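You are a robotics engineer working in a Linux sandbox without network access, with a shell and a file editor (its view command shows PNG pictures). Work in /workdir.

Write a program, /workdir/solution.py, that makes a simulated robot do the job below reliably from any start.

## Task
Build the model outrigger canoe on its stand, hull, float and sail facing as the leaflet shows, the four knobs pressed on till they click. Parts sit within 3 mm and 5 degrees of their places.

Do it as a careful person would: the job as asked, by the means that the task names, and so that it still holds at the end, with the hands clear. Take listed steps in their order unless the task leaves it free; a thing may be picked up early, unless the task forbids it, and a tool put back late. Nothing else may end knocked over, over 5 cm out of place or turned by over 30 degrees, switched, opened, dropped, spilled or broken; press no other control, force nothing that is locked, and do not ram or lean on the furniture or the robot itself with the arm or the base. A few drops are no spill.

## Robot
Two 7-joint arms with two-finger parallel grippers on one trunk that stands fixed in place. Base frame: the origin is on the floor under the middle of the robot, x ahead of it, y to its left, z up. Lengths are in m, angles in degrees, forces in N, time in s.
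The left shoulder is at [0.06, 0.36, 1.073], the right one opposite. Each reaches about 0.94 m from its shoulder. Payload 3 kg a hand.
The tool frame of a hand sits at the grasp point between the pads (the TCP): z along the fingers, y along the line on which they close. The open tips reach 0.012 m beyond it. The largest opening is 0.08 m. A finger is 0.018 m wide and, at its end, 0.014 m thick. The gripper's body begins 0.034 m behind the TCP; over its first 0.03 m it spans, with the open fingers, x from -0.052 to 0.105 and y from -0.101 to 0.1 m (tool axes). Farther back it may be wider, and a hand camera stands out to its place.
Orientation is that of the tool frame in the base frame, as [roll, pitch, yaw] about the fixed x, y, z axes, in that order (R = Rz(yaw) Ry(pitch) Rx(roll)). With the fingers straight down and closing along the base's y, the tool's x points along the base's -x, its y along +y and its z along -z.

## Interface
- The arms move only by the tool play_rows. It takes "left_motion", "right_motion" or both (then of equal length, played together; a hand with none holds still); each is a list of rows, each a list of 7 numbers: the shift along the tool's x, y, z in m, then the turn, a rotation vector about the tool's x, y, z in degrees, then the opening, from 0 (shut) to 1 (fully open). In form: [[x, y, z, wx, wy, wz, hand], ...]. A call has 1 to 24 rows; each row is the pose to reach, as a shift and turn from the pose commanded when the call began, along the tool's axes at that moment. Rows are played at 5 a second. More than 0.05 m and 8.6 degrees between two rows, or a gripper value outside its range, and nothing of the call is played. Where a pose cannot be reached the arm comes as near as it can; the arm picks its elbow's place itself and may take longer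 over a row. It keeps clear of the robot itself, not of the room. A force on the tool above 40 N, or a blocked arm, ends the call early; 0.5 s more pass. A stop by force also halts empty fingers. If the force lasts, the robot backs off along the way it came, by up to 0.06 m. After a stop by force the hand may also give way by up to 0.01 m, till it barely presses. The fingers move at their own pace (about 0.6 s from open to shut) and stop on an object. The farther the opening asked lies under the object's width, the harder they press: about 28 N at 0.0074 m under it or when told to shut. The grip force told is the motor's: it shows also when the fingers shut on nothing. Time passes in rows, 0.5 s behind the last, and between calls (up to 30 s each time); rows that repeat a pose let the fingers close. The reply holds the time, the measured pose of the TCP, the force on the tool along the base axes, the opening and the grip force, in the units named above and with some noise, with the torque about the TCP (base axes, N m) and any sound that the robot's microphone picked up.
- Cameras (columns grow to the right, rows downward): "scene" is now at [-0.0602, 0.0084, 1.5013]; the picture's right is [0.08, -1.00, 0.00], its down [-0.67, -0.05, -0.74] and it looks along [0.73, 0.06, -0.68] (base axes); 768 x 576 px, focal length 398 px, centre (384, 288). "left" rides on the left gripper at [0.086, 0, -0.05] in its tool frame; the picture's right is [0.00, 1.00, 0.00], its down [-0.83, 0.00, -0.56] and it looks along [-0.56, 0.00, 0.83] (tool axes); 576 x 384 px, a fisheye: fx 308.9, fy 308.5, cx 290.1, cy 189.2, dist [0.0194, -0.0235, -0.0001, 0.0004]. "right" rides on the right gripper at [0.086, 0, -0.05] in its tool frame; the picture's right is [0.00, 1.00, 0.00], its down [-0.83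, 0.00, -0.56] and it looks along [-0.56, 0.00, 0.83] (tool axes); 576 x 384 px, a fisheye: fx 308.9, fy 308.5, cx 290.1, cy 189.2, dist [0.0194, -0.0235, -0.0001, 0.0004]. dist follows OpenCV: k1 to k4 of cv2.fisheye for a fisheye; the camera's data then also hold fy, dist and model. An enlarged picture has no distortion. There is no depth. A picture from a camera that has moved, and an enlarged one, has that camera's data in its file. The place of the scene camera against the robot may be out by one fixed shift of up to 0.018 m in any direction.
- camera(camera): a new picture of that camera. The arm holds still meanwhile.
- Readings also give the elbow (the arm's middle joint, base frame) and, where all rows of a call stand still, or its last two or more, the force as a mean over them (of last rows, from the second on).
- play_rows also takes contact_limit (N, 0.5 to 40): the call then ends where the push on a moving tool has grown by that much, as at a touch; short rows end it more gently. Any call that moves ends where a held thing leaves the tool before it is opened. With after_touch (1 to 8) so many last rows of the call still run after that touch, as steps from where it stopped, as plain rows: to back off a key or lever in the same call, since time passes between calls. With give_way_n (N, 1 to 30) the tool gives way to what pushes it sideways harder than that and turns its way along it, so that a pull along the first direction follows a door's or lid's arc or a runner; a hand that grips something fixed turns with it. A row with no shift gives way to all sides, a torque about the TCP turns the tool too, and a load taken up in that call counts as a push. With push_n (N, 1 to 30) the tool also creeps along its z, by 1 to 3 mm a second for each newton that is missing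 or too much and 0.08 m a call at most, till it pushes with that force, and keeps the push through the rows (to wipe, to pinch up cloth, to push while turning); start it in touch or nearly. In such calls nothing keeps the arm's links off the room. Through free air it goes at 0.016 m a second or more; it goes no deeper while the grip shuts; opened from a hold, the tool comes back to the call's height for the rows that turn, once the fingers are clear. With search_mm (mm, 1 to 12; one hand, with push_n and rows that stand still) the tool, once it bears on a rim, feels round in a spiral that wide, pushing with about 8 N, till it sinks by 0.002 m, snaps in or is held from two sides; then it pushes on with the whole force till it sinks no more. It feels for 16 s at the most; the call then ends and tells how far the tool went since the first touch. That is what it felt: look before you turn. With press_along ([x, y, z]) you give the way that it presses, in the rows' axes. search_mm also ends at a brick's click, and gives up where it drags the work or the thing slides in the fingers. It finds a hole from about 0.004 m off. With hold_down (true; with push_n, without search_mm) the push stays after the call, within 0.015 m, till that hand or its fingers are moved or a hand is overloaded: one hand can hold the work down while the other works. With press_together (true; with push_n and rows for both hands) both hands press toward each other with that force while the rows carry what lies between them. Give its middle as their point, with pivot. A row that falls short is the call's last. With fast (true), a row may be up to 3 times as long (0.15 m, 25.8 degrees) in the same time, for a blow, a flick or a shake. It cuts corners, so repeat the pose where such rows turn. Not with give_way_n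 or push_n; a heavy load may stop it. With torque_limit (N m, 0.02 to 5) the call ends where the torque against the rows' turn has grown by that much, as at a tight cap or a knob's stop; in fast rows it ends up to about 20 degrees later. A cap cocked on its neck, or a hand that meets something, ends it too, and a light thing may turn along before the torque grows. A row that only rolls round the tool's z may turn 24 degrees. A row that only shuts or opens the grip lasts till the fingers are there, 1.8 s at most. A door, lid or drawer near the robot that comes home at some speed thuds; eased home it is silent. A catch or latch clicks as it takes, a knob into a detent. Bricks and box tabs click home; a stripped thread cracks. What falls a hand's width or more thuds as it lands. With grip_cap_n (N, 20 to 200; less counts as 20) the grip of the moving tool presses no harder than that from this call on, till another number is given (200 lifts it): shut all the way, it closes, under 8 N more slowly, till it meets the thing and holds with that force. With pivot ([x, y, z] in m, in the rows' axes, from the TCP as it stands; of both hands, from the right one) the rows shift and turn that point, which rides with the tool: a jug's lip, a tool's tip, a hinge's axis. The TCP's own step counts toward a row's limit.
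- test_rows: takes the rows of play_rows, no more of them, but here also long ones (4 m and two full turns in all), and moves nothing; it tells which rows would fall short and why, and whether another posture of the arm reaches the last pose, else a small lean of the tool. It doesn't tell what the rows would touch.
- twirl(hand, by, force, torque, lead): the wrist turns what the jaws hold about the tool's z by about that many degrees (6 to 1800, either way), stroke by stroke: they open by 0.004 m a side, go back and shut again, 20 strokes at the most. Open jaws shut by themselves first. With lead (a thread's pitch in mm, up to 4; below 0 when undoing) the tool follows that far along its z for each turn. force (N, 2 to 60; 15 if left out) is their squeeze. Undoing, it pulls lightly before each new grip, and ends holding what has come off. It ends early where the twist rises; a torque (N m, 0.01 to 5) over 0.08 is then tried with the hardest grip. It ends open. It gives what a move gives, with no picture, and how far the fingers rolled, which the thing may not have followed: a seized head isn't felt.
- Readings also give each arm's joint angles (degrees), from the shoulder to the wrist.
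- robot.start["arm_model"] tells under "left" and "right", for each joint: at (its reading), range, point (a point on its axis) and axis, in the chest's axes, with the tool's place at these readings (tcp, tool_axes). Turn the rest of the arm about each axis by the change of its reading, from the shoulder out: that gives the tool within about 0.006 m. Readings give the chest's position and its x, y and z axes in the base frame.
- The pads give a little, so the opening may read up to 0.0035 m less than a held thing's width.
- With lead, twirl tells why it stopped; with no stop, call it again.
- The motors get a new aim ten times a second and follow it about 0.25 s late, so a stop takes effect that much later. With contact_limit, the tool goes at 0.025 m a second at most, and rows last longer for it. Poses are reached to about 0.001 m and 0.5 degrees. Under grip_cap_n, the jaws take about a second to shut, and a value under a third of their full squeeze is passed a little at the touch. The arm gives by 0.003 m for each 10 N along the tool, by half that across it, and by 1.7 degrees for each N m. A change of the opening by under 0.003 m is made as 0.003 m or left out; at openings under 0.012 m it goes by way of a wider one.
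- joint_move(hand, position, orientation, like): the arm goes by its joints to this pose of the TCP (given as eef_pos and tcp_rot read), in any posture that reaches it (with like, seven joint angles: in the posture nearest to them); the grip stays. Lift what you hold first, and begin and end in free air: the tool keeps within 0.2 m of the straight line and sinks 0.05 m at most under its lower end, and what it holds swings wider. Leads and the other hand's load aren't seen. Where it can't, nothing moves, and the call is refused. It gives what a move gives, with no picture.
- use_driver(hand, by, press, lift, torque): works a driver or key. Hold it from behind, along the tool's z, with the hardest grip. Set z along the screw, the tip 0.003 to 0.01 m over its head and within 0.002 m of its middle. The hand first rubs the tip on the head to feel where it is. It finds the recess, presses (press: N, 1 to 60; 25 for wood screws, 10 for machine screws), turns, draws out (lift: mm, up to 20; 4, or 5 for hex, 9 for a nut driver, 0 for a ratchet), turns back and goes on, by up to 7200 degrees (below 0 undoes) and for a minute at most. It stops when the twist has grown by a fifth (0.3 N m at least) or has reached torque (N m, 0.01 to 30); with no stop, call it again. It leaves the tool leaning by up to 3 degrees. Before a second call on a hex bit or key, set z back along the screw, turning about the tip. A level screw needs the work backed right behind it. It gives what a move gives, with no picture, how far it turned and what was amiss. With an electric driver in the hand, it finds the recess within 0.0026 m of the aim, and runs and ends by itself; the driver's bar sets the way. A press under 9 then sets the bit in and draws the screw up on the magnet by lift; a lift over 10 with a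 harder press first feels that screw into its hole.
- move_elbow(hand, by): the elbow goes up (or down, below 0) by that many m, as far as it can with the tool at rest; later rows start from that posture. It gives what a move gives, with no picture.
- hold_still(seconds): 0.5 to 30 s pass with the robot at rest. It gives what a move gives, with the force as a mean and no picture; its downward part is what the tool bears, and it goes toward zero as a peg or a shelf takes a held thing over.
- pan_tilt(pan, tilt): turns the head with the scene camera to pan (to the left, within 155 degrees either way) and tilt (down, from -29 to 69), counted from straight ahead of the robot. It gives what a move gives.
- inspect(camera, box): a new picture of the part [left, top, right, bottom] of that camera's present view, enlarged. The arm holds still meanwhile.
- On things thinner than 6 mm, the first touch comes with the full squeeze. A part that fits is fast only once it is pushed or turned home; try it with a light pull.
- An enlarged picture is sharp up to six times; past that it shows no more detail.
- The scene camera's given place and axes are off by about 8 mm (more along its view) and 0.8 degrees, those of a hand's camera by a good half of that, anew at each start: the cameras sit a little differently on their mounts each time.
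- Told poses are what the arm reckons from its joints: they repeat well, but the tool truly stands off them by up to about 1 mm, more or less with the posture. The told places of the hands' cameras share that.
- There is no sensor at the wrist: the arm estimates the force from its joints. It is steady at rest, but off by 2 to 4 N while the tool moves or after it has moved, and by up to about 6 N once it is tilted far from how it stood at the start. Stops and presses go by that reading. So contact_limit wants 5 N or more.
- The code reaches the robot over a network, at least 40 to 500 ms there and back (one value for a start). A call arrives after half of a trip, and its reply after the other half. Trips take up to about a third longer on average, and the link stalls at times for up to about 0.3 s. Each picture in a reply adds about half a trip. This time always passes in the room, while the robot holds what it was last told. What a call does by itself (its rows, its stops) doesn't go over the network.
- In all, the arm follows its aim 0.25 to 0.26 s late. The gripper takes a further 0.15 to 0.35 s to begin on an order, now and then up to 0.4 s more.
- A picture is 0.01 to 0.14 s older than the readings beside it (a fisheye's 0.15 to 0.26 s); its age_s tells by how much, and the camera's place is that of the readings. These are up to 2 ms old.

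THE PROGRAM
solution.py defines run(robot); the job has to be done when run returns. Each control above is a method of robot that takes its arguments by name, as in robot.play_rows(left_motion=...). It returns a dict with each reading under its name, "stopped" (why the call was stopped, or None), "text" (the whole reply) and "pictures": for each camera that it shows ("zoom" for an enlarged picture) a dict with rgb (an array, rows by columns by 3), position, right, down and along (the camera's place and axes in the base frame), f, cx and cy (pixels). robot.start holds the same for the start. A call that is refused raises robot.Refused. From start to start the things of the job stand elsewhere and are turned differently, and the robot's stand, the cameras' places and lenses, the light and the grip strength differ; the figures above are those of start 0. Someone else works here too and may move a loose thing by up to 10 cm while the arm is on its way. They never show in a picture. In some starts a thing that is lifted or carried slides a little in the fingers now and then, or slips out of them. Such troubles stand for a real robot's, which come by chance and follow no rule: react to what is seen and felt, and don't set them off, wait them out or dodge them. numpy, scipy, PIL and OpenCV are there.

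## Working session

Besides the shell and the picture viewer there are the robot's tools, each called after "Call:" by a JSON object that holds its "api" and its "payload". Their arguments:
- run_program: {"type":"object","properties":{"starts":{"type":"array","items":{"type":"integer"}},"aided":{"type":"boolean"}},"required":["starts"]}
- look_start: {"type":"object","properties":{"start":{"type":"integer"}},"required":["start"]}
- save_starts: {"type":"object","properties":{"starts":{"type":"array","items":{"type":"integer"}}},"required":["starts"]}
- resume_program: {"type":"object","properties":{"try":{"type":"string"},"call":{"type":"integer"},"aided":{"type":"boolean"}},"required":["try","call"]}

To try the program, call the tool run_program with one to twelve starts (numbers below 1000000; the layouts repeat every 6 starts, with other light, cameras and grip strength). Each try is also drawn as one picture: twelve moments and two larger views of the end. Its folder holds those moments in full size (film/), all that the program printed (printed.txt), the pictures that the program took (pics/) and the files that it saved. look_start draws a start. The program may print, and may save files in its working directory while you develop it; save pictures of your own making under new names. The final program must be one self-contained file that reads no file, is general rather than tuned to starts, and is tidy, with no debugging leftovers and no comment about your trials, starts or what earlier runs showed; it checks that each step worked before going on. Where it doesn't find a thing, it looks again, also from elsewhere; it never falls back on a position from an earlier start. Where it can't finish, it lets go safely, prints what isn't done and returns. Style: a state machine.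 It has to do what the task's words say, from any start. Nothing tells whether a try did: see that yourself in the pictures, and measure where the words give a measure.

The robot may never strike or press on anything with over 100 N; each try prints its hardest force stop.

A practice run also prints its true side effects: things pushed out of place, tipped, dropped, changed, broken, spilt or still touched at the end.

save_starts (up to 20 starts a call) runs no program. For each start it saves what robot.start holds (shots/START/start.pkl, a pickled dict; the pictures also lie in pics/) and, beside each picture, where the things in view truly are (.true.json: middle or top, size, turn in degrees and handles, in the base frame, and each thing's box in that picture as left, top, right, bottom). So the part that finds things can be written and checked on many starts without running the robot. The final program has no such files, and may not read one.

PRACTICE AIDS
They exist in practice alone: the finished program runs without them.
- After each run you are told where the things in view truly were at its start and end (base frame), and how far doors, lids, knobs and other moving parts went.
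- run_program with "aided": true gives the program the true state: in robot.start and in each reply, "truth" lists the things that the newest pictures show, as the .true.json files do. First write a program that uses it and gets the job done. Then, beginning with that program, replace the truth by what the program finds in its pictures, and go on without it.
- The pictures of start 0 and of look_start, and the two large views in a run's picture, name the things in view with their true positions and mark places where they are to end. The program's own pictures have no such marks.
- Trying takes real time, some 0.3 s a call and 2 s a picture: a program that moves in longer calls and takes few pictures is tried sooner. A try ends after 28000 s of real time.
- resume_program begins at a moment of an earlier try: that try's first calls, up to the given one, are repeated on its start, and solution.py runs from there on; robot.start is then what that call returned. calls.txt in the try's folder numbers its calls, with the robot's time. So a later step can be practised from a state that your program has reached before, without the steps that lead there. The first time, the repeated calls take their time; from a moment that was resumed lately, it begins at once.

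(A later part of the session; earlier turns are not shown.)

```bash
cd /workdir && cat src/30_parts.py src/40_fit.py
```

```text
# ------------------------------------------------- the kit and the gripper (mm)

DECK, PIN_X, PEG_X, SEAT_X, STEP_X = 46, 58, 122, 85, 24
PLATE, HULL_Y, FLOAT_Y = 16, 45.4, -50.5


def stand_shape():
    shape = Shape()
    shape.loft([at_height(rectangle(span(260 - bevel), span(160 - bevel)), z)
                for z, bevel in ((0, 0), (PLATE - 1.3, 0), (PLATE - 0.3, 2))], 'dark', crease=50)
    for y, inner, outer in ((45.8, (103.2, 24.1), (112, 34.5)), (-50.2, (83, 21.7), (92, 32.7))):
        cradle = shape.box(span(outer[0]), span(outer[1], y), (PLATE, 21.8), 'dark')
        shape.rim(at_height(rectangle(span(inner[0]), span(inner[1], y)), 21.8), UP, cradle)
    return shape.finish()


def add_pin(shape, x):
    shape.lathe(x, 0, [(DECK, 3.05), (62, 3.05), (64, 1.75)], 'tan', crease=50)


def hull_shape():
    shape, deck = Shape(), 45.5
    stations = [(100, 24.2, 7), (125, 22, 9.6), (145, 17.45, 13.6), (165, 11.6, 21.9), (185, 4.2, 35.4)]
    stations = [(-x, width, bottom) for x, width, bottom in stations[::-1]] + stations
    angles = np.linspace(0, np.pi, 13)
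    section = list(zip(np.sign(np.cos(angles)) * np.abs(np.cos(angles)) ** 0.62, np.abs(np.sin(angles)) ** 0.62))
    body = shape.loft([[(x, width * a, deck - (deck - bottom) * b) for a, b in section]
                       for x, width, bottom in stations], 'brown', crease=45)
    for x in ((-94.5, -75.7), (75.7, 94.5), (-50.5, 8), (40, 50.5)):
        shape.rim(at_height(rectangle(x, span(31.8)), deck), UP, body)
    shape.rim(at_height(rectangle(span(10.8, STEP_X), span(10.8)), deck), UP, body)
    shape.box((8, 40), span(31.8), (40, deck - 0.2), 'red', drawn=False)
    shape.box(span(99.7), span(21.4), (0, PLATE), 'brown')
    for side in (-1, 1):
        shape.box(span(20, side * 122.2), span(8), (deck, 56.4), 'tan')
        add_pin(shape, side * PIN_X)
    return shape.finish()


def float_shape():
    shape = Shape()
    stations = [(-122.6, 3.5, 19), (-110, 7.4, 19), (-90, 11.3, 19), (-70, 12.1, 19), (70, 12.1, 19),
                (90, 11, 21.3), (110, 7.4, 29.3), (125.4, 3.3, 39)]
    rings = [[(x, y, z + rise) for y, rise in circle(0, 0, radius)] for x, radius, z in stations]
    shape.loft(rings, 'tan', convex=False, crease=50)
    shape.blocks[-2:] = [(corners, 'red', solid) for corners, _, solid in shape.blocks[-2:]]
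    shape.box(span(79.8), span(19.4), (0, PLATE), 'tan')
    for side in (-1, 1):
        shape.lathe(side * PIN_X, 0, [(28, 6), (DECK, 6)], 'tan')
        add_pin(shape, side * PIN_X)
    return shape.finish()


def cover_shape():
    shape = Shape()
    side = [(-48, 20.9), (-36, 20.55), (-15, 18), (10, 12.35), (34.2, 5)]
    plate = shape.prism(side + [(x, -y) for x, y in side[::-1]], 0, 11.4, 'yellow')
    slot = rectangle(span(21.2, -26), span(9))
    shape.rim(at_height(slot, 11.4), UP, plate)
    mirrored = [(x, -y) for x, y in side]
    walls = [side[:3] + slot[2:], mirrored[:3] + slot[:2], [side[0], mirrored[0], slot[0], slot[3]],
             side[2:] + mirrored[2:]]
    shape.blocks = [(np.array(at_height(wall, 0) + at_height(wall, 11.4)) * MM, 'yellow', plate) for wall in walls]
    prow = [((13.1, 11.4), (33.9, 1.9)), ((28.5, 21.5), (44.85, 20)), ((35.65, 40.8), (48.3, 39.7)),
            ((42.7, 46.1), (42.8, 46))]
    shape.loft([[(a[0], -3.9, a[1]), (b[0], -3.9, b[1]), (b[0], 3.9, b[1]), (a[0], 3.9, a[1])] for a, b in prow],
               'yellow', convex=False)
    return shape.finish()


def seat_shape():
    shape = Shape()
    shape.box(span(21.7), span(47.6), (10.3, 18.3), 'teal')
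    shape.box(span(17.6), span(30.7), (0, 10.3), 'teal')
    return shape.finish()


def boom_shape():
    shape = Shape()
    bar = shape.box(span(145.1), span(13.9), (0.1, 9.7), 'brown')
    for x in (-47.9, 47.9):
        shape.rim(at_height(circle(x, 0, 3.75), 9.7), UP, bar)
        shape.rim(at_height(circle(x, 0, 3.75), 0.1), -UP, bar)
    return shape.finish()


def knob_shape():
    shape = Shape()
    body = shape.lathe(0, 0, [(0, 8), (11.7, 8), (14.85, 5.1)], 'red')
    shape.rim(at_height(circle(0, 0, 3.2), 0), -UP, body)
    return shape.finish()


def holder_shape():
    shape = Shape()
    shape.box(span(69.6), span(69.6), (0, 6.4), 'brown')
    block = shape.box(span(50), span(50), (6.4, 32), 'brown')
    shape.rim(at_height(rectangle(span(11.1), span(11.1)), 32), UP, block)
    return shape.finish()


def sail_shape():
    shape = Shape()
    shape.box(span(10), span(10), (0, 25), 'tan')
    shape.lathe(0, 0, [(25, 6), (225, 6)], 'tan', sides=16)
    ribs = [(-6, 59, 194.5), (-35.5, 71.7, 170.7), (-53.1, 79.6, 164.8), (-65.8, 91.8, 160.5), (-94.2, 119, 172.4),
            (-118, 164, 203), (-124, 203, 205.7)]
    shape.loft([[(x, -1.5, low), (x, 1.5, low), (x, 1.5, high), (x, -1.5, high)] for x, low, high in ribs],
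               'tan', convex=False)
    return shape.finish()


def leaflet_shape():
    shape = Shape()
    shape.loft([[(x, -96, 0), (x, 96, 0), (x, 38, 265)] for x in (-210, 210)], 'white')
    shape.box(span(420), (-112, -100), (0, 0.2), 'table', drawn=False)
    return shape.finish()


SHAPES = dict(stand=stand_shape(), hull=hull_shape(), float=float_shape(), cover=cover_shape(), seat=seat_shape(),
              boom=boom_shape(), knob=knob_shape(), holder=holder_shape(), sail=sail_shape(), leaflet=leaflet_shape())


CAMERA_MOUNT = frame((0.086, 0, -0.048), turn('y', -34.3) @ turn('z', 90))
FINGER_EDGES = [((6.22, 1.5, 12.99), (7.6, 12, 12.17)), ((8.96, 1, -4.11), (9, 8.5, -4.25)),
                ((-8.96, 1, -4.11), (-9, 7.5, -4.25)), ((9.16, 9.51, 8.55), (9.52, 9.44, -5.5)),
                ((9.44, 14.28, 8.61), (9.63, 14.35, -5.49)), ((9.73, 16.67, -6.53), (11.12, 25.06, -21.18)),
                ((-8.7, 9.09, -6.72), (-9.46, 15.53, -18.03))]


def finger_edges(width):
    """The straight edges of the fingers that the hand's own camera sees, in the tool frame."""
    shape = Shape()
    shape.box(span(40), span(200), (-100, -60), 'grey', drawn=False)
    for side, ends in itertools.product((-1, 1), FINGER_EDGES):
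        shape.wire(*((x, side * (y + width / MM / 2), z) for x, y, z in ends))
    return shape.finish()


def gripper_cover(width):
    """What the gripper hides from its own camera, with a small margin."""
    shape, gap = Shape(), width / MM / 2
    for side in (-1, 1):
        for sections in (((11.5, 9.5, -0.5, 15), (-5, 10, -0.5, 16)), ((-5, 10.5, 7, 17), (-36, 14, 12, 36))):
            shape.loft([at_height(rectangle((-x, x), (side * (gap + near), side * (gap + far))), z)
                        for z, x, near, far in sections], 'grey', drawn=False)
    shape.box(span(45), span(204), (-100, -34), 'grey', drawn=False)
    return shape.finish()


# ----------------------------------------------------- fitting shapes to edges

DIRECTIONS = 12
TABLE_TINT = -0.14 - 0.12j
HUES = dict(teal=(180, 28, 0.15, 9), red=(2, 15, 0.33, 9), brown=(25, 29, 0.11, 9), tan=(63, 12, 0.15, 0.52),
            yellow=(73, 10, 0.36, 9))


class View:
    """An undistorted picture and the pose of its camera (x right, y down, z along)."""

    def __init__(self, picture, pose, covers=()):
        self.rgb, self.f, self.pose, self.covers = picture['rgb'], picture['f'], pose, list(covers)
        self.centre = np.array([picture['cx'], picture['cy']]) - 0.5
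        self.size = np.array(self.rgb.shape[1::-1])
        soft = np.sqrt(cv2.GaussianBlur(self.rgb.astype(np.float32), (0, 0), 0.9) + 4)
        self.features = soft @ np.array([[0.5, 1.2, 0.6], [0.5, -1.2, 0.6], [0.5, 0, -1.2]], np.float32)
        self._gradients = [cv2.Sobel(self.features, cv2.CV_32F, *axis) / 8 for axis in ((1, 0), (0, 1))]
        self.grain = 0.03 + 3 * np.median(np.linalg.norm(self._gradients[0][::4, ::4], axis=2))
        self._edges = {}

    def project(self, points):
        local = (points - self.pose[:3, 3]) @ self.pose[:3, :3]
        return self.centre + self.f * local[..., :2] / np.maximum(local[..., 2:], 1e-3)

    def scale(self, point):
        """Pixels per metre at this point."""
        return self.f / max((point - self.pose[:3, 3]) @ self.pose[:3, 2], 0.03)

    def onto_height(self, pixels, z):
        local = (np.atleast_2d(pixels) - self.centre) / self.f
        rays = np.c_[local, np.ones(len(local))] @ self.pose[:3, :3].T
        return self.pose[:3, 3] + rays * (z - self.pose[2, 3]) / np.minimum(rays[:, 2:], -1e-3)

    def inside(self, pixels, margin=3):
        return np.all((pixels > margin) & (pixels < self.size - 1 - margin), -1)

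    def at(self, pixels):
        """Row and column of the nearest pixels."""
        whole = np.clip(np.rint(pixels), 0, self.size - 1).astype(np.intp)
        return whole[..., 1], whole[..., 0]

    def hidden(self, points, scene, owner=None, solids=None):
        """Which points lie behind one of the (shape, pose) pairs; solids belong to the pair owner."""
        eye, none = self.pose[:3, 3], np.full(len(points), -1)
        hidden = np.zeros(len(points), bool)
        rays = unit(points - eye)
        for pair in scene + self.covers:
            shape, back = pair[0], inverse(pair[1])
            off_ray = np.linalg.norm(np.cross(rays, carry(pair[1], shape.middle) - eye), axis=1)
            index = np.flatnonzero((off_ray < shape.radius) & ~hidden)
            if len(index):
                own = solids if pair is owner else none
                hidden[index] = shape.hides(carry(back, eye), carry(back, points[index]), own[index])
        return hidden

    def silhouette(self, scene):
        mask = np.zeros(self.rgb.shape[:2], np.uint8)
        for shape, pose in scene:
            for corners, _, _ in shape.blocks:
                pixels = np.clip(self.project(carry(pose, corners)), -1e4, 1e4)
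                cv2.fillConvexPoly(mask, cv2.convexHull(np.rint(pixels).astype(np.int32)), 1)
        return mask

    @cached_property
    def colours(self):
        """A mask for each colour of the kit; the blue table top serves as the white balance."""
        logs = np.log(cv2.GaussianBlur(self.rgb.astype(np.float32), (0, 0), 0.7) + 6)
        light, tint = logs.mean(2), (logs[..., 0] - logs[..., 1]) + 1j * (logs[..., 1] - logs[..., 2])
        table = (np.abs(tint - TABLE_TINT) < 0.1) & (self.silhouette(self.covers) == 0)
        if table.mean() > 0.02:
            tint = tint + TABLE_TINT - np.median(tint.real[table]) - 1j * np.median(tint.imag[table])
        bright = light > (np.median(light[table]) if table.any() else light.mean()) - 0.25
        depth = np.abs(tint)
        masks = {name: (np.abs(np.angle(tint * np.exp(-1j * hue * DEG))) < width * DEG) & (low < depth) & (depth < high)
                 for name, (hue, width, low, high) in HUES.items()}
        return dict(masks, table=np.abs(tint - TABLE_TINT) < 0.07, dark=(np.abs(tint - (0.04 + 0.04j)) < 0.15) & ~bright,
                    white=(depth < 0.11) & bright)

    def edges(self, blur):
        """Per direction across an edge: how near each pixel is to such an edge (0 to 1)."""
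        if 0 not in self._edges:
            gx, gy = self._gradients
            xx, xy, yy = (np.einsum('ijk,ijk->ij', a, b) for a, b in ((gx, gx), (gx, gy), (gy, gy)))
            power, across = xx + yy, np.arctan2(2 * xy, xx - yy) / 2
            grid = np.indices(power.shape, np.float32)[::-1].transpose(1, 2, 0)
            step = np.dstack([np.cos(across), np.sin(across)])
            sides = [cv2.remap(power, grid + side * step, None, cv2.INTER_LINEAR) for side in (-1, 1)]
            clear = (power >= np.maximum(*sides)) * power / (power + np.float32(2 * self.grain) ** 2)
            self._edges[0] = [clear * np.cos(across - np.float32(i * np.pi / DIRECTIONS)) ** 16
                              for i in range(DIRECTIONS)]
        if blur not in self._edges:
            self._edges[blur] = np.stack([np.tanh(cv2.GaussianBlur(layer, (0, 0), blur) * np.float32(3 * blur))
                                          for layer in self._edges[0]])
        return self._edges[blur]


class Outline:
    """Points on those edges of one shape that a view shows."""

    def __init__(self, view, shape, pose, scene, spacing=5):
        self.view, self.pose = view, pose
        lines = shape.lines
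        eye = carry(inverse(pose), view.pose[:3, 3])
        toward = unit(eye - (lines[:, 0:3] + lines[:, 3:6]) / 2)
        left, right = (np.sum(lines[:, i:i + 3] * toward, 1) for i in (6, 9))
        shown = (left * right < 0) | ((lines[:, 12] > 0) & (np.maximum(left, right) > 0.1))
        ends = view.project(carry(pose, lines[:, :6].reshape(-1, 2, 3)))
        length = np.linalg.norm(ends[:, 1] - ends[:, 0], axis=1)
        counts = np.where(shown & (length > 0.7) & (length < 6000), np.maximum(1, length // spacing), 0).astype(int)
        line = np.repeat(np.arange(len(lines)), counts)
        share = (np.arange(len(line)) - np.repeat(np.cumsum(counts) - counts, counts) + 0.5) / counts[line]
        local = lines[line, 0:3] + share[:, None] * (lines[line, 3:6] - lines[line, 0:3])
        points = carry(pose, local)
        keep = view.inside(view.project(points))
        own = (shape, pose)
        keep[keep] = ~view.hidden(points[keep], scene + [own], own, lines[line[keep], 13])
        self.line, self.share, self.local, self.points = line[keep], share[keep], local[keep], points[keep]
        self.weight = np.minimum(1, length / np.maximum(counts, 1) / spacing)[self.line]
        self.pixels = view.project(self.points)
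        self.along = unit(ends[self.line, 1] - ends[self.line, 0])
        self.normal = self.along[:, ::-1] * [1, -1]

    def __len__(self):
        return len(self.line)

    def scores(self, pixels, blur):
        """How well each set of pixels, taken for these points, lies on edges of the right direction."""
        angle = np.arctan2(self.normal[:, 1], self.normal[:, 0])
        direction = np.rint(angle / np.pi * DIRECTIONS).astype(int) % DIRECTIONS
        return self.view.edges(blur)[(direction, *self.view.at(pixels))] @ self.weight / (self.weight.sum() + 1e-9)

    def peaks(self, reach):
        """Per point and step across its edge: the offset of a contrast peak there, and how clear it is."""
        steps = np.arange(-reach - 2, reach + 2.25, 0.5)
        across = self.pixels[:, None] + steps[None, :, None] * self.normal[:, None]
        profile = 0
        for slide in (-2, 0, 2):
            grid = (across + slide * (self.along * self.weight[:, None])[:, None]).astype(np.float32)
            profile = profile + cv2.remap(self.view.features, grid, None, cv2.INTER_LINEAR,
                                          borderMode=cv2.BORDER_REPLICATE)
        contrast = np.linalg.norm(profile[:, 4:] - profile[:, :-4], axis=2) / 6
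        before, here, after = contrast[:, :-2], contrast[:, 1:-1], contrast[:, 2:]
        peak = (here > before) & (here >= after)
        fine = 0.25 * (after - before) / np.maximum(2 * here - before - after, 1e-6)
        return steps[3:-3] + np.clip(fine, -0.25, 0.25), peak * here ** 2 / (here ** 2 + self.view.grain ** 2)

    def slopes(self):
        """How a nudge of the pose moves each point across its edge, in pixels."""
        view = self.view
        local = (self.points - view.pose[:3, 3]) @ view.pose[:3, :3]
        depth = local[:, 2:]
        by_shift = np.c_[self.normal, -np.sum(self.normal * local[:, :2], 1, keepdims=True) / depth]
        by_shift = (view.f * by_shift / depth) @ view.pose[:3, :3].T
        return np.c_[by_shift, np.cross(self.points - self.pose[:3, 3], by_shift)]


@dataclass
class Fit:
    pose: np.ndarray
    spread: np.ndarray
    quality: float = 0.0
    points: float = 0.0
    colour: float = 0.0


def spread_of(mm, degrees, axes=np.eye(3), lever=np.zeros(3)):
    """Covariance of a nudge, from deviations along and about the axes; the turn's centre lies at -lever."""
    mix = np.kron(np.eye(2), axes)
    mix[:3, 3:] = np.cross(axes.T, lever).T
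    return mix @ np.diag(np.r_[np.ones(3) * mm * MM, np.ones(3) * degrees * DEG] ** 2) @ mix.T


def sift(view, shape, pose, spread, scene, count=3):
    """The few most promising poses within the spread, by ever finer random trials."""
    outline = Outline(view, shape, pose, scene, 4)
    if len(outline) > 250:
        outline = Outline(view, shape, pose, scene, len(outline) / 50)
    if len(outline) < 6:
        return [pose]
    random, root = np.random.default_rng(0), np.linalg.cholesky(spread + 1e-14 * np.eye(6))
    stride = np.percentile(np.linalg.norm(outline.slopes() @ root, axis=1), 80)
    arms, kept = outline.points - pose[:3, 3], np.zeros((1, 6))
    for share, trials in ((1.2, 4000), (0.3, 250), (0.1, 120)):
        draws = (kept[:, None] + share * random.normal(size=(len(kept), trials, 6))).reshape(-1, 6)
        draws = np.r_[kept, draws]
        steps = draws @ root.T
        turned = arms @ Rotation.from_rotvec(steps[:, 3:]).as_matrix().transpose(0, 2, 1)
        blur = float(np.clip(2 ** np.rint(np.log2(share * stride / 5 + 1e-3)), 1, 8))
        scores = outline.scores(view.project(turned + (pose[:3, 3] + steps[:, :3])[:, None]), blur)
        scores = scores - 0.002 * np.sum(draws ** 2, 1)
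        moves, best = steps @ outline.slopes().T, []
        while len(best) < (8 if share > 0.1 else count) and scores.max() > -1:
            best.append(scores.argmax())
            scores[np.abs(moves - moves[best[-1]]).mean(1) < 1.5 * blur] = -1
        kept = draws[best]
    return [nudged(pose, step) for step in kept @ root.T]


def refine(sightings, pose, expected, spread, scene):
    """Least squares on the edges that (view, shape) pairs show of one pose, which is expected within the spread."""
    known = np.linalg.inv(spread)
    fit = Fit(pose, spread)
    for widths in ((3.0, 2.5, 2.0, 1.6), (1.6, 1.3, 1.0, 1.0)):
        outlines = [Outline(view, shape, fit.pose, scene) for view, shape in sightings]
        outlines = [outline for outline in outlines if len(outline)]
        if sum(map(len, outlines)) < 6:
            return Fit(expected, spread)
        offsets, clear = (np.concatenate(part) for part in zip(*(outline.peaks(9) for outline in outlines)))
        slopes = np.concatenate([outline.slopes() for outline in outlines])
        weight = np.concatenate([outline.weight for outline in outlines])
        noise = np.concatenate([0.5 + (np.bincount(outline.line)[outline.line] + 3)
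                                * (0.1 * MM * outline.view.scale(fit.pose[:3, 3])) ** 2 for outline in outlines])
        off, step = difference(fit.pose, expected), np.zeros(6)
        for width in widths:
            pull = clear * np.exp(-0.5 * ((offsets - (slopes @ step)[:, None]) / width) ** 2)
            total = pull.sum(1)
            trust = weight * total / (total + 0.15) / noise
            information = slopes.T @ (slopes * trust[:, None]) + known
            target = np.sum(pull * offsets, 1) / (total + 1e-9)
            step = np.linalg.solve(information, slopes.T @ (trust * target) - known @ off)
        fit = Fit(nudged(fit.pose, step), np.linalg.inv(information), pull.max(1) @ weight / weight.sum(), weight.sum())
    return fit


def locate(view, shape, expected, spread, scene):
    """The best fit of a shape that is expected at a pose, within the spread."""
    fits = [refine([(view, shape)], pose, expected, spread, scene)
            for pose in sift(view, shape, expected, spread, scene)]
    return max(fits, key=lambda fit: fit.quality - 0.002 * surprise(fit.pose, expected, spread))


def surprise(pose, expected, spread):
    step = difference(pose, expected)
    return step @ np.linalg.solve(spread, step)


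def colour_votes(view, colour, blind):
    """Per pixel: for (1) or against (below 0) a thing of this colour; a pixel that is blind has no say."""
    votes = np.where(view.colours[colour], 1, np.where(view.colours['table'], -1, -0.3)).astype(np.float32)
    votes[blind] = votes[[0, -1]] = votes[:, [0, -1]] = 0
    return votes


def colour_match(view, shape, pose, scene):
    """The mean vote on those parts of the shape that are in sight; less where few of them are."""
    votes = []
    for colour, points in shape.paint:
        points = carry(pose, points)
        pixels = view.project(points)
        seen = view.inside(pixels) & ~view.hidden(points, scene)
        votes += list(colour_votes(view, colour, [])[view.at(pixels[seen])])
    return float(np.sum(votes)) / max(len(votes), 35)


def spot(view, shape, rests, scene, allowed, count=3):
    """Rough poses for a shape that rests somewhere in the view. Its rests are poses at x = y = 0."""
    blind = cv2.dilate(view.silhouette(scene + view.covers), np.ones((3, 3))) > 0
    votes = [colour_votes(view, colour, blind) for colour, _ in shape.paint]
    seeds = np.argwhere(votes[0] > 0)[:, ::-1]
    if len(seeds) < 12:
        return []
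    random, rests, body = np.random.default_rng(0), np.array(rests), shape.paint[0][1]

    def posed(rest, place):
        poses = rests[rest]
        poses[:, :3] = Rotation.from_rotvec(place[:, 2:] * UP).as_matrix() @ poses[:, :3]
        poses[:, :2, 3] += place[:, :2]
        return poses

    trials = 8000 + 3000 * len(rests)
    rest, place = random.integers(len(rests), size=trials), random.uniform(-np.pi, np.pi, (trials, 1)) * UP
    poses = posed(rest, place)
    points = np.einsum('nij,nj->ni', poses[:, :3, :3], random.choice(body, trials)) + poses[:, :3, 3]
    place[:, :2] = (view.onto_height(random.choice(seeds, trials), points[:, 2:]) - points)[:, :2]
    for share in (0.12, 0.06, 0.03, 0):
        poses = posed(rest, place)
        usable = allowed(poses)
        rest, place, poses = rest[usable], place[usable], poses[usable]
        scores, best = np.zeros(len(poses)), []
        for (_, points), vote in zip(shape.paint, votes):
            pixels = view.project(points @ poses[:, :3, :3].transpose(0, 2, 1) + poses[:, None, :3, 3])
            scores += vote[view.at(pixels)].sum(1)
        marks = (body[:8] @ poses[:, :3, :3].transpose(0, 2, 1) + poses[:, None, :3, 3]).reshape(-1, 24)
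        while len(best) < (24 if share else count) and scores.max(initial=0) > 0:
            best.append(scores.argmax())
            scores[np.abs(marks - marks[best[-1]]).mean(1) < 0.08 * shape.radius] = 0
        if not share or not best:
            return list(poses[best])
        shake = random.normal(size=(len(best), 100, 3)) * [shape.radius, shape.radius, 2] * share
        shake[:, 0] = 0
        rest, place = np.repeat(rest[best], 100), (place[best, None] + shake).reshape(-1, 3)
```

```bash
cd /workdir && cat src/50_arms.py
```

```text
# ---------------------------------------------------------------- the arms

FINGERS_DOWN = np.diag([-1.0, 1.0, -1.0])
FULL_OPENING = 0.08


class Trouble(Exception):
    """Something didn't go as planned; the state machine decides what follows."""


class Bumped(Trouble):
    pass


class Dropped(Trouble):
    pass


class Lost(Trouble):
    pass


def tool_pose(position, yaw=0.0, tilt=0.0):
    """Fingers down. At yaw 0 the camera is on the robot's side and looks ahead; a tilt lifts the camera."""
    return frame(position, turn('z', yaw) @ FINGERS_DOWN @ turn('y', tilt))


def heading(poses):
    """The turn of a tool about the vertical, in radians."""
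    upright = poses[..., :3, :3] @ FINGERS_DOWN
    return np.arctan2(upright[..., 1, 0] - upright[..., 0, 1], upright[..., 0, 0] + upright[..., 1, 1])


class Arm:
    """Kinematics of one arm, for many postures at once."""

    def __init__(self, start, side):
        model, chest = start['arm_model'][side], frame(start['chest position'], np.array(start['chest axes']).T)
        self.home, self.limits = np.radians(model['at']), np.radians(model['range'])
        self.limits[3, 0] = max(self.limits[3, 0], 28 * DEG)
        self.points, self.axes = carry(chest, model['point']), unit(np.array(model['axis']) @ chest[:3, :3].T)
        self.tool = chest @ frame(model['tcp'], Rotation.from_matrix(np.array(model['tool_axes']).T).as_matrix())

    def forward(self, joints):
        """Tool poses, and a point on each joint's axis with its direction."""
        poses, points, axes = np.tile(np.eye(4), (len(joints), 1, 1)), [], []
        for point, axis, angles in zip(self.points, self.axes, (joints - self.home).T):
            points.append(poses[:, :3, :3] @ point + poses[:, :3, 3])
            axes.append(poses[:, :3, :3] @ axis)
            poses[:, :3, :3] = poses[:, :3, :3] @ Rotation.from_rotvec(np.outer(angles, axis)).as_matrix()
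            poses[:, :3, 3] = points[-1] - poses[:, :3, :3] @ point
        return poses @ self.tool, np.stack(points, 1), np.stack(axes, 1)

    def bearing(self, poses):
        reach = poses[..., :2, 3] - self.points[0, :2]
        return np.arctan2(reach[..., 1], reach[..., 0])

    def twist(self, poses):
        """The turn of the tool against the arm's plane, within the range of the last joint."""
        offset = heading(self.tool) - self.bearing(self.tool)
        middle = offset + np.sign(self.axes[6, 2]) * (self.limits[6].mean() - self.home[6])
        return middle + (heading(poses) - self.bearing(poses) - middle + np.pi) % (2 * np.pi) - np.pi

    def solve(self, poses):
        """Joint angles with the elbow up, and whether they reach the poses with room to spare."""
        joints = np.tile([0, 0.3, 0, 1.7, 0, self.home[5], 0.0], (len(poses), 1))
        joints[:, 0] = self.bearing(poses) * np.sign(self.axes[0, 2])
        joints[:, 6] = self.home[6] + np.sign(self.axes[6, 2]) * (self.twist(poses) - self.twist(self.tool))
        for _ in range(25):
            reached, points, axes = self.forward(joints)
            error = np.c_[poses[:, :3, 3] - reached[:, :3, 3],
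                          0.3 * rotvec(poses[:, :3, :3] @ reached[:, :3, :3].transpose(0, 2, 1))]
            slopes = np.concatenate([np.cross(axes, reached[:, None, :3, 3] - points), 0.3 * axes], 2)
            slopes[:, 2] = 0
            step = slopes @ np.linalg.solve(slopes.transpose(0, 2, 1) @ slopes + 1e-4 * np.eye(6), error[..., None])
            step = step[..., 0] / np.maximum(1, np.abs(step).max(1) / 0.4)
            joints = np.clip(joints + step, self.limits[:, 0] + 4 * DEG, self.limits[:, 1] - 4 * DEG)
        return joints, np.linalg.norm(error, axis=1) < 0.3 * MM

    def balls(self, joints):
        """Centres of balls that stand for the forearm and the wrist."""
        tools, points, axes = self.forward(joints)
        elbow, wrist = points[:, 3], points[:, 5]
        balls = [elbow + share * (wrist - elbow) for share in (0.2, 0.4, 0.6, 0.8)]
        balls += [wrist + side * 0.06 * axes[:, 5] for side in (-1, 0, 1)]
        return np.stack(balls + [tools[:, :3, 3] - back * tools[:, :3, 2] for back in (0.16, 0.23)], 1)

    def line(self, start, end, stride=0.03):
        """Poses on the straight way to the end, turning the way round that the wrist allows."""
        yaws = [self.twist(pose) + self.bearing(pose) for pose in (start, end)]
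        leans = [frame(pose[:3, 3], turn('z', -yaw / DEG) @ pose[:3, :3]) for pose, yaw in zip((start, end), yaws)]
        distance, angle = apart(*leans)
        count = int(max(distance / stride, (angle + abs(yaws[1] - yaws[0]) / DEG) / 7.5)) + 1
        poses = []
        for share in np.arange(1, count + 1) / count:
            lean = between(*leans, share)
            poses.append(frame(lean[:3, 3], turn('z', np.interp(share, (0, 1), yaws) / DEG) @ lean[:3, :3]))
        return poses


class Hand:
    """One arm with its gripper and camera."""

    def __init__(self, robot, side, readings):
        self.robot, self.side, self.readings = robot, side, readings
        self.arm, self.mount = Arm(robot.start, side), CAMERA_MOUNT
        self.lens = robot.start['pictures'][side]
        self.opening, self.load = min(self.width, FULL_OPENING), None

    @property
    def pose(self):
        rotation = Rotation.from_euler('xyz', self.readings[self.side + '_tcp_rot'], degrees=True)
        return frame(self.readings[self.side + '_eef_pos'], rotation.as_matrix())

    @property
    def width(self):
        return self.readings[self.side + '_grip_width']

    @property
    def joints(self):
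        return np.radians(self.readings[self.side + '_joint angles'])

    @property
    def force(self):
        return np.array(self.readings[self.side + '_ft_force'])

    def call(self, name, **arguments):
        try:
            reply = getattr(self.robot, name)(**arguments)
        except self.robot.Refused as refusal:
            raise Trouble(f'{name} was refused: {refusal}')
        self.readings.update(reply)
        if self.load:
            self.load.thing.pose = self.pose @ self.load.in_tool
        return reply

    def play(self, poses, **options):
        """One call of rows through the poses; it returns the reply."""
        back = inverse(self.pose)
        rows = [[*map(float, difference(back @ pose, np.eye(4)) * [1, 1, 1, 1 / DEG, 1 / DEG, 1 / DEG]),
                 float(self.opening / FULL_OPENING)] for pose in poses]
        reply = self.call('play_rows', **{self.side + '_motion': rows}, **options)
        if self.load and self.width < self.load.width - 5 * MM:
            raise Dropped(f'the {self.load.thing.kind} left the {self.side} hand')
        return reply

    def move(self, *waypoints, stride=0.03):
        """Go through the waypoints in free air."""
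        poses = [self.pose]
        for waypoint in waypoints:
            if not np.allclose(waypoint, poses[-1]):
                poses += self.arm.line(poses[-1], waypoint, stride)
        for first in range(1, len(poses), 20):
            rows = poses[first:first + 20]
            lead_in = self.arm.line(self.pose, rows[0], stride + 2 * MM)[:-1][:2]
            stopped = self.play(lead_in + rows)['stopped']
            if stopped or apart(self.pose, rows[-1])[0] > 0.012:
                raise Bumped(f'the {self.side} arm was stopped: {stopped or "it fell short"}')

    def sink(self, drop):
        """Go straight down by small rows; it returns by how much the tool falls short."""
        target = raised(self.pose, -drop)
        if self.play(self.arm.line(self.pose, target, 2 * MM))['stopped']:
            raise Bumped(f'the {self.side} hand met something hard')
        return self.pose[2, 3] - target[2, 3]

    def hop(self, shift):
        """Shift by a little hop, for the arm is most exact at the end of a move straight down."""
        target = shifted(self.pose, shift)
        self.play([raised(target, rise * MM) for rise in (4, 6, 6, 4, 2, 0)])

    def press(self, limit):
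        """Press down by steps till a click is heard or the force has reached the limit, then ease off.

        The arm bows outward under load, so each step also steers the fingertips back over the spot.
        """
        spot, rest, pushed, clicked = self.pose[:2, 3], self.force[2], np.zeros(3), False
        while not clicked and self.force[2] - min(rest, 0) < limit and pushed[2] > -0.035:
            step = np.r_[0.8 * (spot - self.pose[:2, 3]), -2 * MM]
            reply = self.play([shifted(self.pose, step)])
            pushed += step
            clicked = any(sound in reply['text'] for sound in ('snap', 'click'))
            if reply['stopped']:
                return clicked
        self.play([shifted(self.pose, -pushed * share) for share in (0.2, 0.4, 0.6, 0.8, 1)])
        return clicked

    def grip(self, opening):
        self.opening = float(np.clip(opening, 0, FULL_OPENING))
        self.play([self.pose] * 2)

    def look(self, points, margin=0.08):
        """An enlarged picture of the hand's camera that takes in the points."""
        local = carry(inverse(self.pose @ self.mount), points)
        slopes = np.clip(local[:, :2] / np.maximum(local[:, 2:], 0.01), (-1.0, -1.3), (1.0, 0.75))
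        middle = np.clip((slopes.min(0) + slopes.max(0)) / 2, -0.6, 0.6)
        half = max(np.abs(slopes - middle).max() + margin, 0.16)
        ends = middle + [[-half, 0], [half, 0]]
        radius = np.linalg.norm(ends, axis=1, keepdims=True) + 1e-9
        (left, v0), (right, v1) = self.lens['f'] * ends * np.arctan(radius) / radius + (self.lens['cx'], self.lens['cy'])
        rows, columns = self.lens['rgb'].shape[:2]
        row = np.clip((v0 + v1) / 2, 10, rows - 10)
        box = [max(left, 0), row - 10, min(right, columns), row + 10]
        picture = self.call('inspect', camera=self.side, box=[int(round(edge)) for edge in box])['pictures']['zoom']
        return View(picture, self.pose @ self.mount, [(gripper_cover(self.width), self.pose)])

    def calibrate(self):
        """Find how the camera sits on its mount, from the edges of the fingers at two openings."""
        sightings, spread = [], spread_of(4, 0.35, lever=-CAMERA_MOUNT[:3, 3])
        for opening in (FULL_OPENING, 0.02):
            self.grip(opening)
            shape = finger_edges(self.width)
            view = self.look(carry(self.pose, shape.lines[:, :3]), margin=0.15)
            view.pose, view.covers = CAMERA_MOUNT, []
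            sightings.append((view, shape))
        fits = [refine(sightings, locate(*sighting, np.eye(4), spread, []).pose, np.eye(4), spread, [])
                for sighting in sightings]
        fit = max(fits, key=lambda fit: fit.quality)
        if fit.quality < 0.65:
            raise Trouble(f'the {self.side} camera does not show the fingers clearly')
        self.mount = inverse(fit.pose) @ CAMERA_MOUNT
```

```bash
cd /workdir && cat src/60_room.py src/70_sight.py
```

```text
# -------------------------------------------- the leaflet, the room and plans

@dataclass(eq=False)
class Step:
    """A part's place on its base, and how far it slides into that place."""
    name: str
    kind: str
    base: str
    place: tuple
    depth: float

    @property
    def joint(self):
        """The point of the part that has to meet its place first."""
        return np.array([-26 * MM * (self.kind == 'cover'), 0, 0])

    def goal(self, bases, twist=0.0):
        x, y, z, yaw = self.place
        pose = bases[self.base] @ flat(x * MM, y * MM, z * MM, yaw)
        if self.kind == 'boom':
            near, far = (carry(bases[kind], np.array([x, 0, z]) * MM) for kind in ('float', 'hull'))
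            along = unit(far - near)
            across = unit(np.cross(pose[:3, 2], along))
            pose = frame((near + far) / 2, np.c_[along, across, np.cross(along, across)])
        return pose @ flat(0, 0, 0, twist)


ENDS = (('bow', 1), ('stern', -1))
STEPS = [Step('hull', 'hull', 'stand', (0, HULL_Y, PLATE, 0), 6.5 * MM),
         Step('float', 'float', 'stand', (0, FLOAT_Y, PLATE, 0), 6.5 * MM),
         *(Step(f'{end} cover', 'cover', 'hull', (side * (PEG_X + 26), 0, DECK, 90 - 90 * side), 11 * MM)
           for end, side in ENDS),
         *(Step(f'{end} seat', 'seat', 'hull', (side * SEAT_X, 0, DECK - 10.5, 0), 10.5 * MM) for end, side in ENDS),
         *(Step(f'{end} boom', 'boom', 'hull', (side * PIN_X, -48, DECK, 90), 18 * MM) for end, side in ENDS),
         *(Step(f'{end} knob of the {base}', 'knob', base, (side * PIN_X, 0, DECK + 10, 0), 8 * MM)
           for base in ('hull', 'float') for end, side in ENDS),
         Step('sail', 'sail', 'hull', (STEP_X, 0, DECK - 25, 0), 25 * MM)]
KIT = dict(stand=1, hull=1, leaflet=1, holder=1, sail=1, float=1, cover=2, seat=2, boom=2, knob=4)
TWISTS = dict(seat=(0, 180), boom=(0, 180), knob=range(0, 360, 30))

# Where the tool point goes in a part's frame (mm), the tool's yaw there, the width it grips and how poor that is.
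GRIPS = dict(
    stand=[((0, FLOAT_Y, 29.3), yaw, 33, 0) for yaw in (0, 180)],
    hull=[((x, 0, 38), yaw, 48, abs(x) / 10) for x in (0, -15, 15) for yaw in (0, 180)],
    float=[((x, 0, 24), yaw, 24, abs(x) / 30) for x in (0, -15, 15, 28, -78, -88) for yaw in (0, 180)],
    cover=[((40, 0, 34), 0, 8, 0), ((40, 0, 34), 180, 8, 4), ((-39, 0, 13.5), 0, 41, 3), ((-39, 0, 13.5), 180, 41, 3)],
    seat=[((0, 0, 24), yaw, 48, 0) for yaw in (0, 180)] + [((0, 0, 20), yaw, 22, 2) for yaw in (90, 270)],
    boom=[((x, 0, 13.5), yaw, 14, abs(x) / 25) for x in range(-60, 61, 12) for yaw in (0, 180)],
    knob=[((0, 0, 13.5), yaw, 16, 0) for yaw in range(0, 360, 30)],
    sail=[((0, 0, 216), yaw, 12, 0) for yaw in range(0, 360, 30)])
TILTS = (0, 8, -8, 16, -16, 24, -24, 32, 40)


def spare_to_grip(kind):
    return (20 if kind == 'sail' else 12) * MM


def spare_to_release(kind):
    return (20 if kind == 'sail' else 7) * MM


def grip_in_part(point, yaw, tilt):
    """A tilted tool keeps the fingertips' lowest corner as high as an upright one does."""
    pose = tool_pose(np.array(point) * MM, yaw, tilt)
    rise = 12 * (np.cos(tilt * DEG) - 1) + 9 * abs(np.sin(tilt * DEG))
    return shifted(pose, np.r_[-6 * pose[:2, 2], rise] * MM)


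def gripper_boxes(opening):
    """Rows of (low corner, high corner, room to leave) in the tool frame."""
    gap = opening / MM / 2
    boxes = [(-25, -102, -46, 25, 102, -34, 3), (-32, -102, -100, 32, 102, -45, 3), (-53, -19, -90, -25, 19, -43, 3),
             (68, -17, -80, 106, 17, -39, 3), (25, -17, -100, 70, 17, -52, 3), (-48, -48, -160, 48, 48, -100, 5)]
    for side in (-1, 1):
        for x, near, far, low, high, room in ((9, 0, 14.5, -6, 12, 0.7), (10.5, 8, 22, -15, -6, 1), (12, 3, 27, -34, -15, 2)):
            y = sorted((side * (gap + near), side * (gap + far)))
            boxes.append((-x, y[0], low, x, y[1], high, room))
    return np.array(boxes) * MM


@dataclass(eq=False)
class Thing:
    kind: str
    pose: np.ndarray
    step: Step = None

    @property
    def shape(self):
        return SHAPES[self.kind]

    @property
    def middle(self):
        return carry(self.pose, self.shape.middle)

    @property
    def corners(self):
        return carry(self.pose, self.shape.corners)

    @property
    def cloud(self):
        return carry(self.pose, self.shape.cloud)


def cloud_of(things):
    return np.concatenate([np.zeros((0, 3))] + [thing.cloud for thing in things])


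def canoe(stand, steps):
    """The stand at this pose with what these steps build on it."""
    bases = dict(stand=stand)
    for step in STEPS[:2]:
        bases[step.kind] = step.goal(bases)
    return [Thing('stand', stand)] + [Thing(step.kind, step.goal(bases), step) for step in steps]


@dataclass
class Load:
    thing: Thing
    in_tool: np.ndarray
    width: float


@dataclass
class Plan:
    """Which hand takes a thing how, and which of the offered goals it serves."""
    hand: Hand
    grip: np.ndarray
    width: float
    goal: int
    cost: float
    choice: tuple


class Room:
    """The table with the things on it, and the room that they leave for the arms."""

    def __init__(self):
        self.things = []
        self.height, self.front, self.right, self.left = 0.74, None, -np.inf, None

    def all(self, kind):
        return [thing for thing in self.things if thing.kind == kind]

    def the(self, kind):
        if not self.all(kind):
            raise Lost(f'the {kind} is not in sight')
        return self.all(kind)[0]

    def others(self, *things):
        return [thing for thing in self.things if thing not in things]

    def built(self):
        return [thing for thing in self.things if thing.step or thing.kind == 'stand']

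    def loose(self):
        """The parts that are still to be fitted."""
        return [thing for thing in self.others(*self.built()) if thing.kind in GRIPS]

    def scene(self, *but):
        return [(thing.shape, thing.pose) for thing in self.others(*but)]

    def shift(self, thing, pose):
        """Give a thing a new pose; what is built on it goes along."""
        change = pose @ inverse(thing.pose)
        for other in self.others(thing):
            if other.step and (other.step.base == thing.kind or thing.kind == 'stand'):
                other.pose = change @ other.pose
        thing.pose = pose

    def room_for(self, poses, boxes, points):
        """Per pose: the distance of these boxes from the table, the wall and the points, less the room to leave."""
        corners = np.stack([boxes[:, index] for index in itertools.product((0, 3), (1, 4), (2, 5))], 1)
        rooms = []
        for pose in poses:
            placed = carry(pose, corners)
            low, high = placed.min((0, 1)) - 0.02, placed.max((0, 1)) + 0.02
            local = carry(inverse(pose), points[np.all((points > low) & (points < high), 1)])[:, None]
            gaps = np.maximum(np.maximum(boxes[:, :3] - local, local - boxes[:, 3:6]), 0)
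            distance = np.minimum(np.sqrt(np.einsum('pbi,pbi->pb', gaps, gaps).min(0, initial=0.02 ** 2)),
                                  np.minimum(placed[..., 2].min(1) - self.height, low[1] - self.right))
            rooms.append(distance - boxes[:, 6])
        return np.array(rooms)

    def arm_fits(self, hand, poses, points):
        joints, reached = hand.arm.solve(np.array(poses))
        tall = points[points[:, 2] > self.height + 0.06]
        if not reached.all() or not len(tall):
            return reached.all()
        return cKDTree(tall).query(hand.arm.balls(joints), distance_upper_bound=0.1)[0].min() > 0.068

    def approach(self, hand, pose, opening, points, height):
        """What it costs to come straight down on this pose; None where the arm can't."""
        poses = [raised(pose, rise) for rise in np.linspace(0, height, 4)]
        room = self.room_for(poses, gripper_boxes(opening), points)
        if room.min() < 0 or not self.arm_fits(hand, poses, points):
            return None
        return 2 * max(0, 1 - room[:, :6].min() / (8 * MM))

    def plan(self, hands, thing, goals, depth=0.0, around=None, around_goal=None, keep=None):
        """The best way to take a thing to one of the goals (None: just to take it); keep is a plan to prefer."""
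        around = self.others(thing) if around is None else around
        here, there = cloud_of(around + [thing]), cloud_of(around if around_goal is None else around_goal)
        grips = [(grip_in_part(point, yaw, tilt), width * MM, cost + abs(tilt) / 10)
                 for point, yaw, width, cost in GRIPS[thing.kind] for tilt in TILTS]
        options, tools = [], np.array([grip[0] for grip in grips])
        for hand in hands:
            picks, can_pick = hand.arm.solve(thing.pose @ tools)
            usable = np.flatnonzero(can_pick)
            for number, goal in enumerate(goals if len(usable) else []):
                places, can_place = hand.arm.solve((thing.pose if goal is None else goal) @ tools[usable])
                strain = (np.abs(picks[usable, 6]) + np.abs(places[:, 6])) / 4 + (places[:, 3] < 45 * DEG)
                for index, extra in zip(usable[can_place], strain[can_place]):
                    kept = keep is not None and keep.choice == (hand.side, index, number)
                    options.append((grips[index][2] + extra - 20 * kept, hand, index, number))
        best, taking = None, {}
        for cost, hand, index, number in sorted(options, key=lambda option: option[0]):
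            if best and cost >= best.cost:
                break
            grip, width, _ = grips[index]
            if (hand, index) not in taking:
                opening = width + spare_to_grip(thing.kind)
                taking[hand, index] = self.approach(hand, thing.pose @ grip, opening, here, 0.045)
            extras = [taking[hand, index]]
            if extras[0] is not None and goals[number] is not None:
                opening = width + spare_to_release(thing.kind)
                extras.append(self.approach(hand, goals[number] @ grip, opening, there, depth + 0.03))
            if None not in extras and (best is None or cost + sum(extras) < best.cost):
                best = Plan(hand, grip, width, number, cost + sum(extras), (hand.side, index, number))
        return best

    def free_places(self, thing, around):
        """Upright poses for a thing on the bare table: roomy, within easy reach and near by; the best first."""
        points = cloud_of(around)
        low, tall = (cKDTree(np.r_[points[points[:, 2] > self.height + z, :2], [(9, 9)]]) for z in (-1, 0.045))
        grid = itertools.product(np.arange(self.front + 0.05, 0.8, 0.025),
                                 np.arange(self.right + 0.14, self.left - 0.1, 0.025), range(0, 360, 45))
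        poses = np.array([flat(x, y, self.height, yaw) for x, y, yaw in grid])
        outline = thing.shape.cloud[::max(1, len(thing.shape.cloud) // 60)]
        marks = (outline @ poses[:, :3, :3].transpose(0, 2, 1) + poses[:, None, :3, 3])[..., :2]
        gap, headroom = (tree.query(marks, distance_upper_bound=cap)[0].min(1).clip(0, cap)
                         for tree, cap in ((low, 0.045), (tall, 0.11)))
        scores = gap + 0.3 * headroom - 0.1 * np.linalg.norm(poses[:, :2, 3] - thing.pose[:2, 3], axis=1)
        scores -= 0.1 * np.abs(poses[:, 0, 3] - 0.66) + 0.005 * np.abs(poses[:, 0, 0] * poses[:, 1, 0])
        usable = np.flatnonzero((gap > 0.015) & (marks[..., 0].min(1) > self.front + 0.02))
        return list(poses[usable[np.argsort(-scores[usable])]])

    def route(self, hand, target):
        """Waypoints to the target: up, across where there is room, and down."""
        load, boxes = hand.load, gripper_boxes(max(hand.width, hand.opening))
        points = cloud_of(self.others(load and load.thing))

        def free(way, margin):
            poses = way[:1] + [pose for a, b in zip(way, way[1:]) for pose in hand.arm.line(a, b, 0.02)]
            if self.room_for(poses, boxes, points).min() < margin:
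                return False
            if load and margin > 0:
                box = np.r_[load.thing.shape.low, load.thing.shape.high, 0][None]
                if self.room_for(np.array(poses) @ load.in_tool, box, points).min() < margin:
                    return False
            return self.arm_fits(hand, poses[1:], points)

        def exits(end):
            ways = []
            for rise in (0, 0.02, 0.05, 0.09, 0.14, 0.2, 0.27):
                top = raised(end, rise)
                if rise and not free([raised(end, 0.01), top], -2 * MM):
                    break
                backs = [shifted(top, (-pull, 0, pull / 2)) for pull in (0.08, 0.2) if top[0, 3] - pull > 0.4]
                ways += [way for way in [[top, top]] + [[top, back] for back in backs] if free(way, 0.008)]
            return ways

        def cost(way):
            places = np.array([pose[:3, 3] for pose in [hand.pose] + way])
            low = np.maximum(0, self.height + 0.14 - places[2:4, 2]).sum()
            return np.linalg.norm(np.diff(places, axis=0), axis=1).sum() + 15 * low * apart(way[1], way[2])[0]

        ways = [out + back[::-1] + [target] for out, back in itertools.product(exits(hand.pose), exits(target))]
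        for margin in (0.015, 0.008):
            for way in sorted(ways, key=cost):
                if free(way[1:3], margin):
                    return way
        raise Trouble(f'there is no free way for the {hand.side} hand')


# ------------------------------------------------------------ finding things

ROUGH = dict(stand=(5, 2), hull=(5, 2), float=(6, 2), leaflet=(12, 3), sail=(4, 4))


def sight(view, thing, spread, scene):
    fit = locate(view, thing.shape, thing.pose, spread, scene)
    fit.colour = colour_match(view, thing.shape, fit.pose, scene)
    return fit


def convincing(fit):
    return fit.quality > 0.5 and fit.colour > 0.4 and fit.quality + fit.colour > 1.2


def on_table(kind, mm=None, degrees=None):
    """How far a thing that stands on the table may be off after a rough look."""
    mm, degrees = ROUGH.get(kind, (4, 5)) if mm is None else (mm, degrees)
    lean, sag = (1.5, 1) if kind == 'sail' else (0.03, 0.05)
    return spread_of([mm, mm, sag], [lean, lean, degrees])


def search(room, view, kind):
    """The best match in the view for one more thing of this kind, or None."""
    shape, scene = SHAPES[kind], room.scene()
    taken = cKDTree(np.concatenate([[(9, 9, 9)]] + [thing.cloud for thing in room.things]))

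    def allowed(poses):
        middles = poses[:, :3, :3] @ shape.middle + poses[:, :3, 3]
        usable = (middles[:, 0] > room.front) & (middles[:, 1] > room.right) & (middles[:, 1] < room.left)
        if kind == 'leaflet':
            return usable & (poses[:, 0, 1] > 0.8) & (middles[:, 0] < 1.12)
        if room.all('leaflet'):
            local = carry(inverse(room.the('leaflet').pose), middles)
            usable &= (local[:, 1] < -0.1) | (np.abs(local[:, 0]) > 0.22)
        return usable & (middles[:, 0] < 1.08) & (taken.query(middles, distance_upper_bound=0.02)[0] > 0.012)

    if kind == 'sail':
        poses = [holder.pose @ flat(0, 0, 7.5 * MM, yaw) for holder in room.all('holder') for yaw in (0, 90, 180, 270)]
    else:
        poses = spot(view, shape, [flat(0, 0, room.height)], scene, allowed)
    if kind in ('stand', 'hull'):
        poses += [pose @ flat(0, 0, 0, 180) for pose in poses[:1]]
    spread = on_table(kind) if kind == 'sail' else on_table(kind, 3 + 30 * shape.radius, 5)
    fits = [sight(view, Thing(kind, pose), spread, scene) for pose in poses]
    fits = [fit for fit in fits if convincing(fit) or (kind == 'leaflet' and fit.colour > 0.4)]
    return max(fits, key=merit, default=None)


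def take_stock(room, views):
    """Add to the room what it lacks of the kit and the views show."""
    for kind, count in KIT.items():
        while len(room.all(kind)) < count:
            fits = [fit for fit in (search(room, view, kind) for view in views) if fit]
            if not fits:
                break
            room.things.append(Thing(kind, max(fits, key=merit).pose))


def merit(fit):
    return fit.quality + fit.colour + 0.1 * np.log(fit.points + 1)


def measure_table(room, views):
    """The edges of the table top. The wall stands at its right edge."""
    points = []
    for view in views:
        top = view.colours['table'] & (view.silhouette(view.covers) == 0)
        top = cv2.morphologyEx(top.astype(np.uint8), cv2.MORPH_OPEN, np.ones((9, 9)))
        _, labels, sizes, _ = cv2.connectedComponentsWithStats(top)
        if len(sizes) < 2:
            raise Lost('the table is not in sight')
        pixels = np.argwhere(labels == 1 + sizes[1:, cv2.CC_STAT_AREA].argmax())[::5, ::-1]
        points.append(view.onto_height(pixels, room.height))
    points = np.concatenate(points)
    points = points[points[:, 0] < 1.0]
    room.front, room.right = np.percentile(points[:, :2], 0.2, axis=0)
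    room.left = np.percentile(points[:, 1], 99.8)
```

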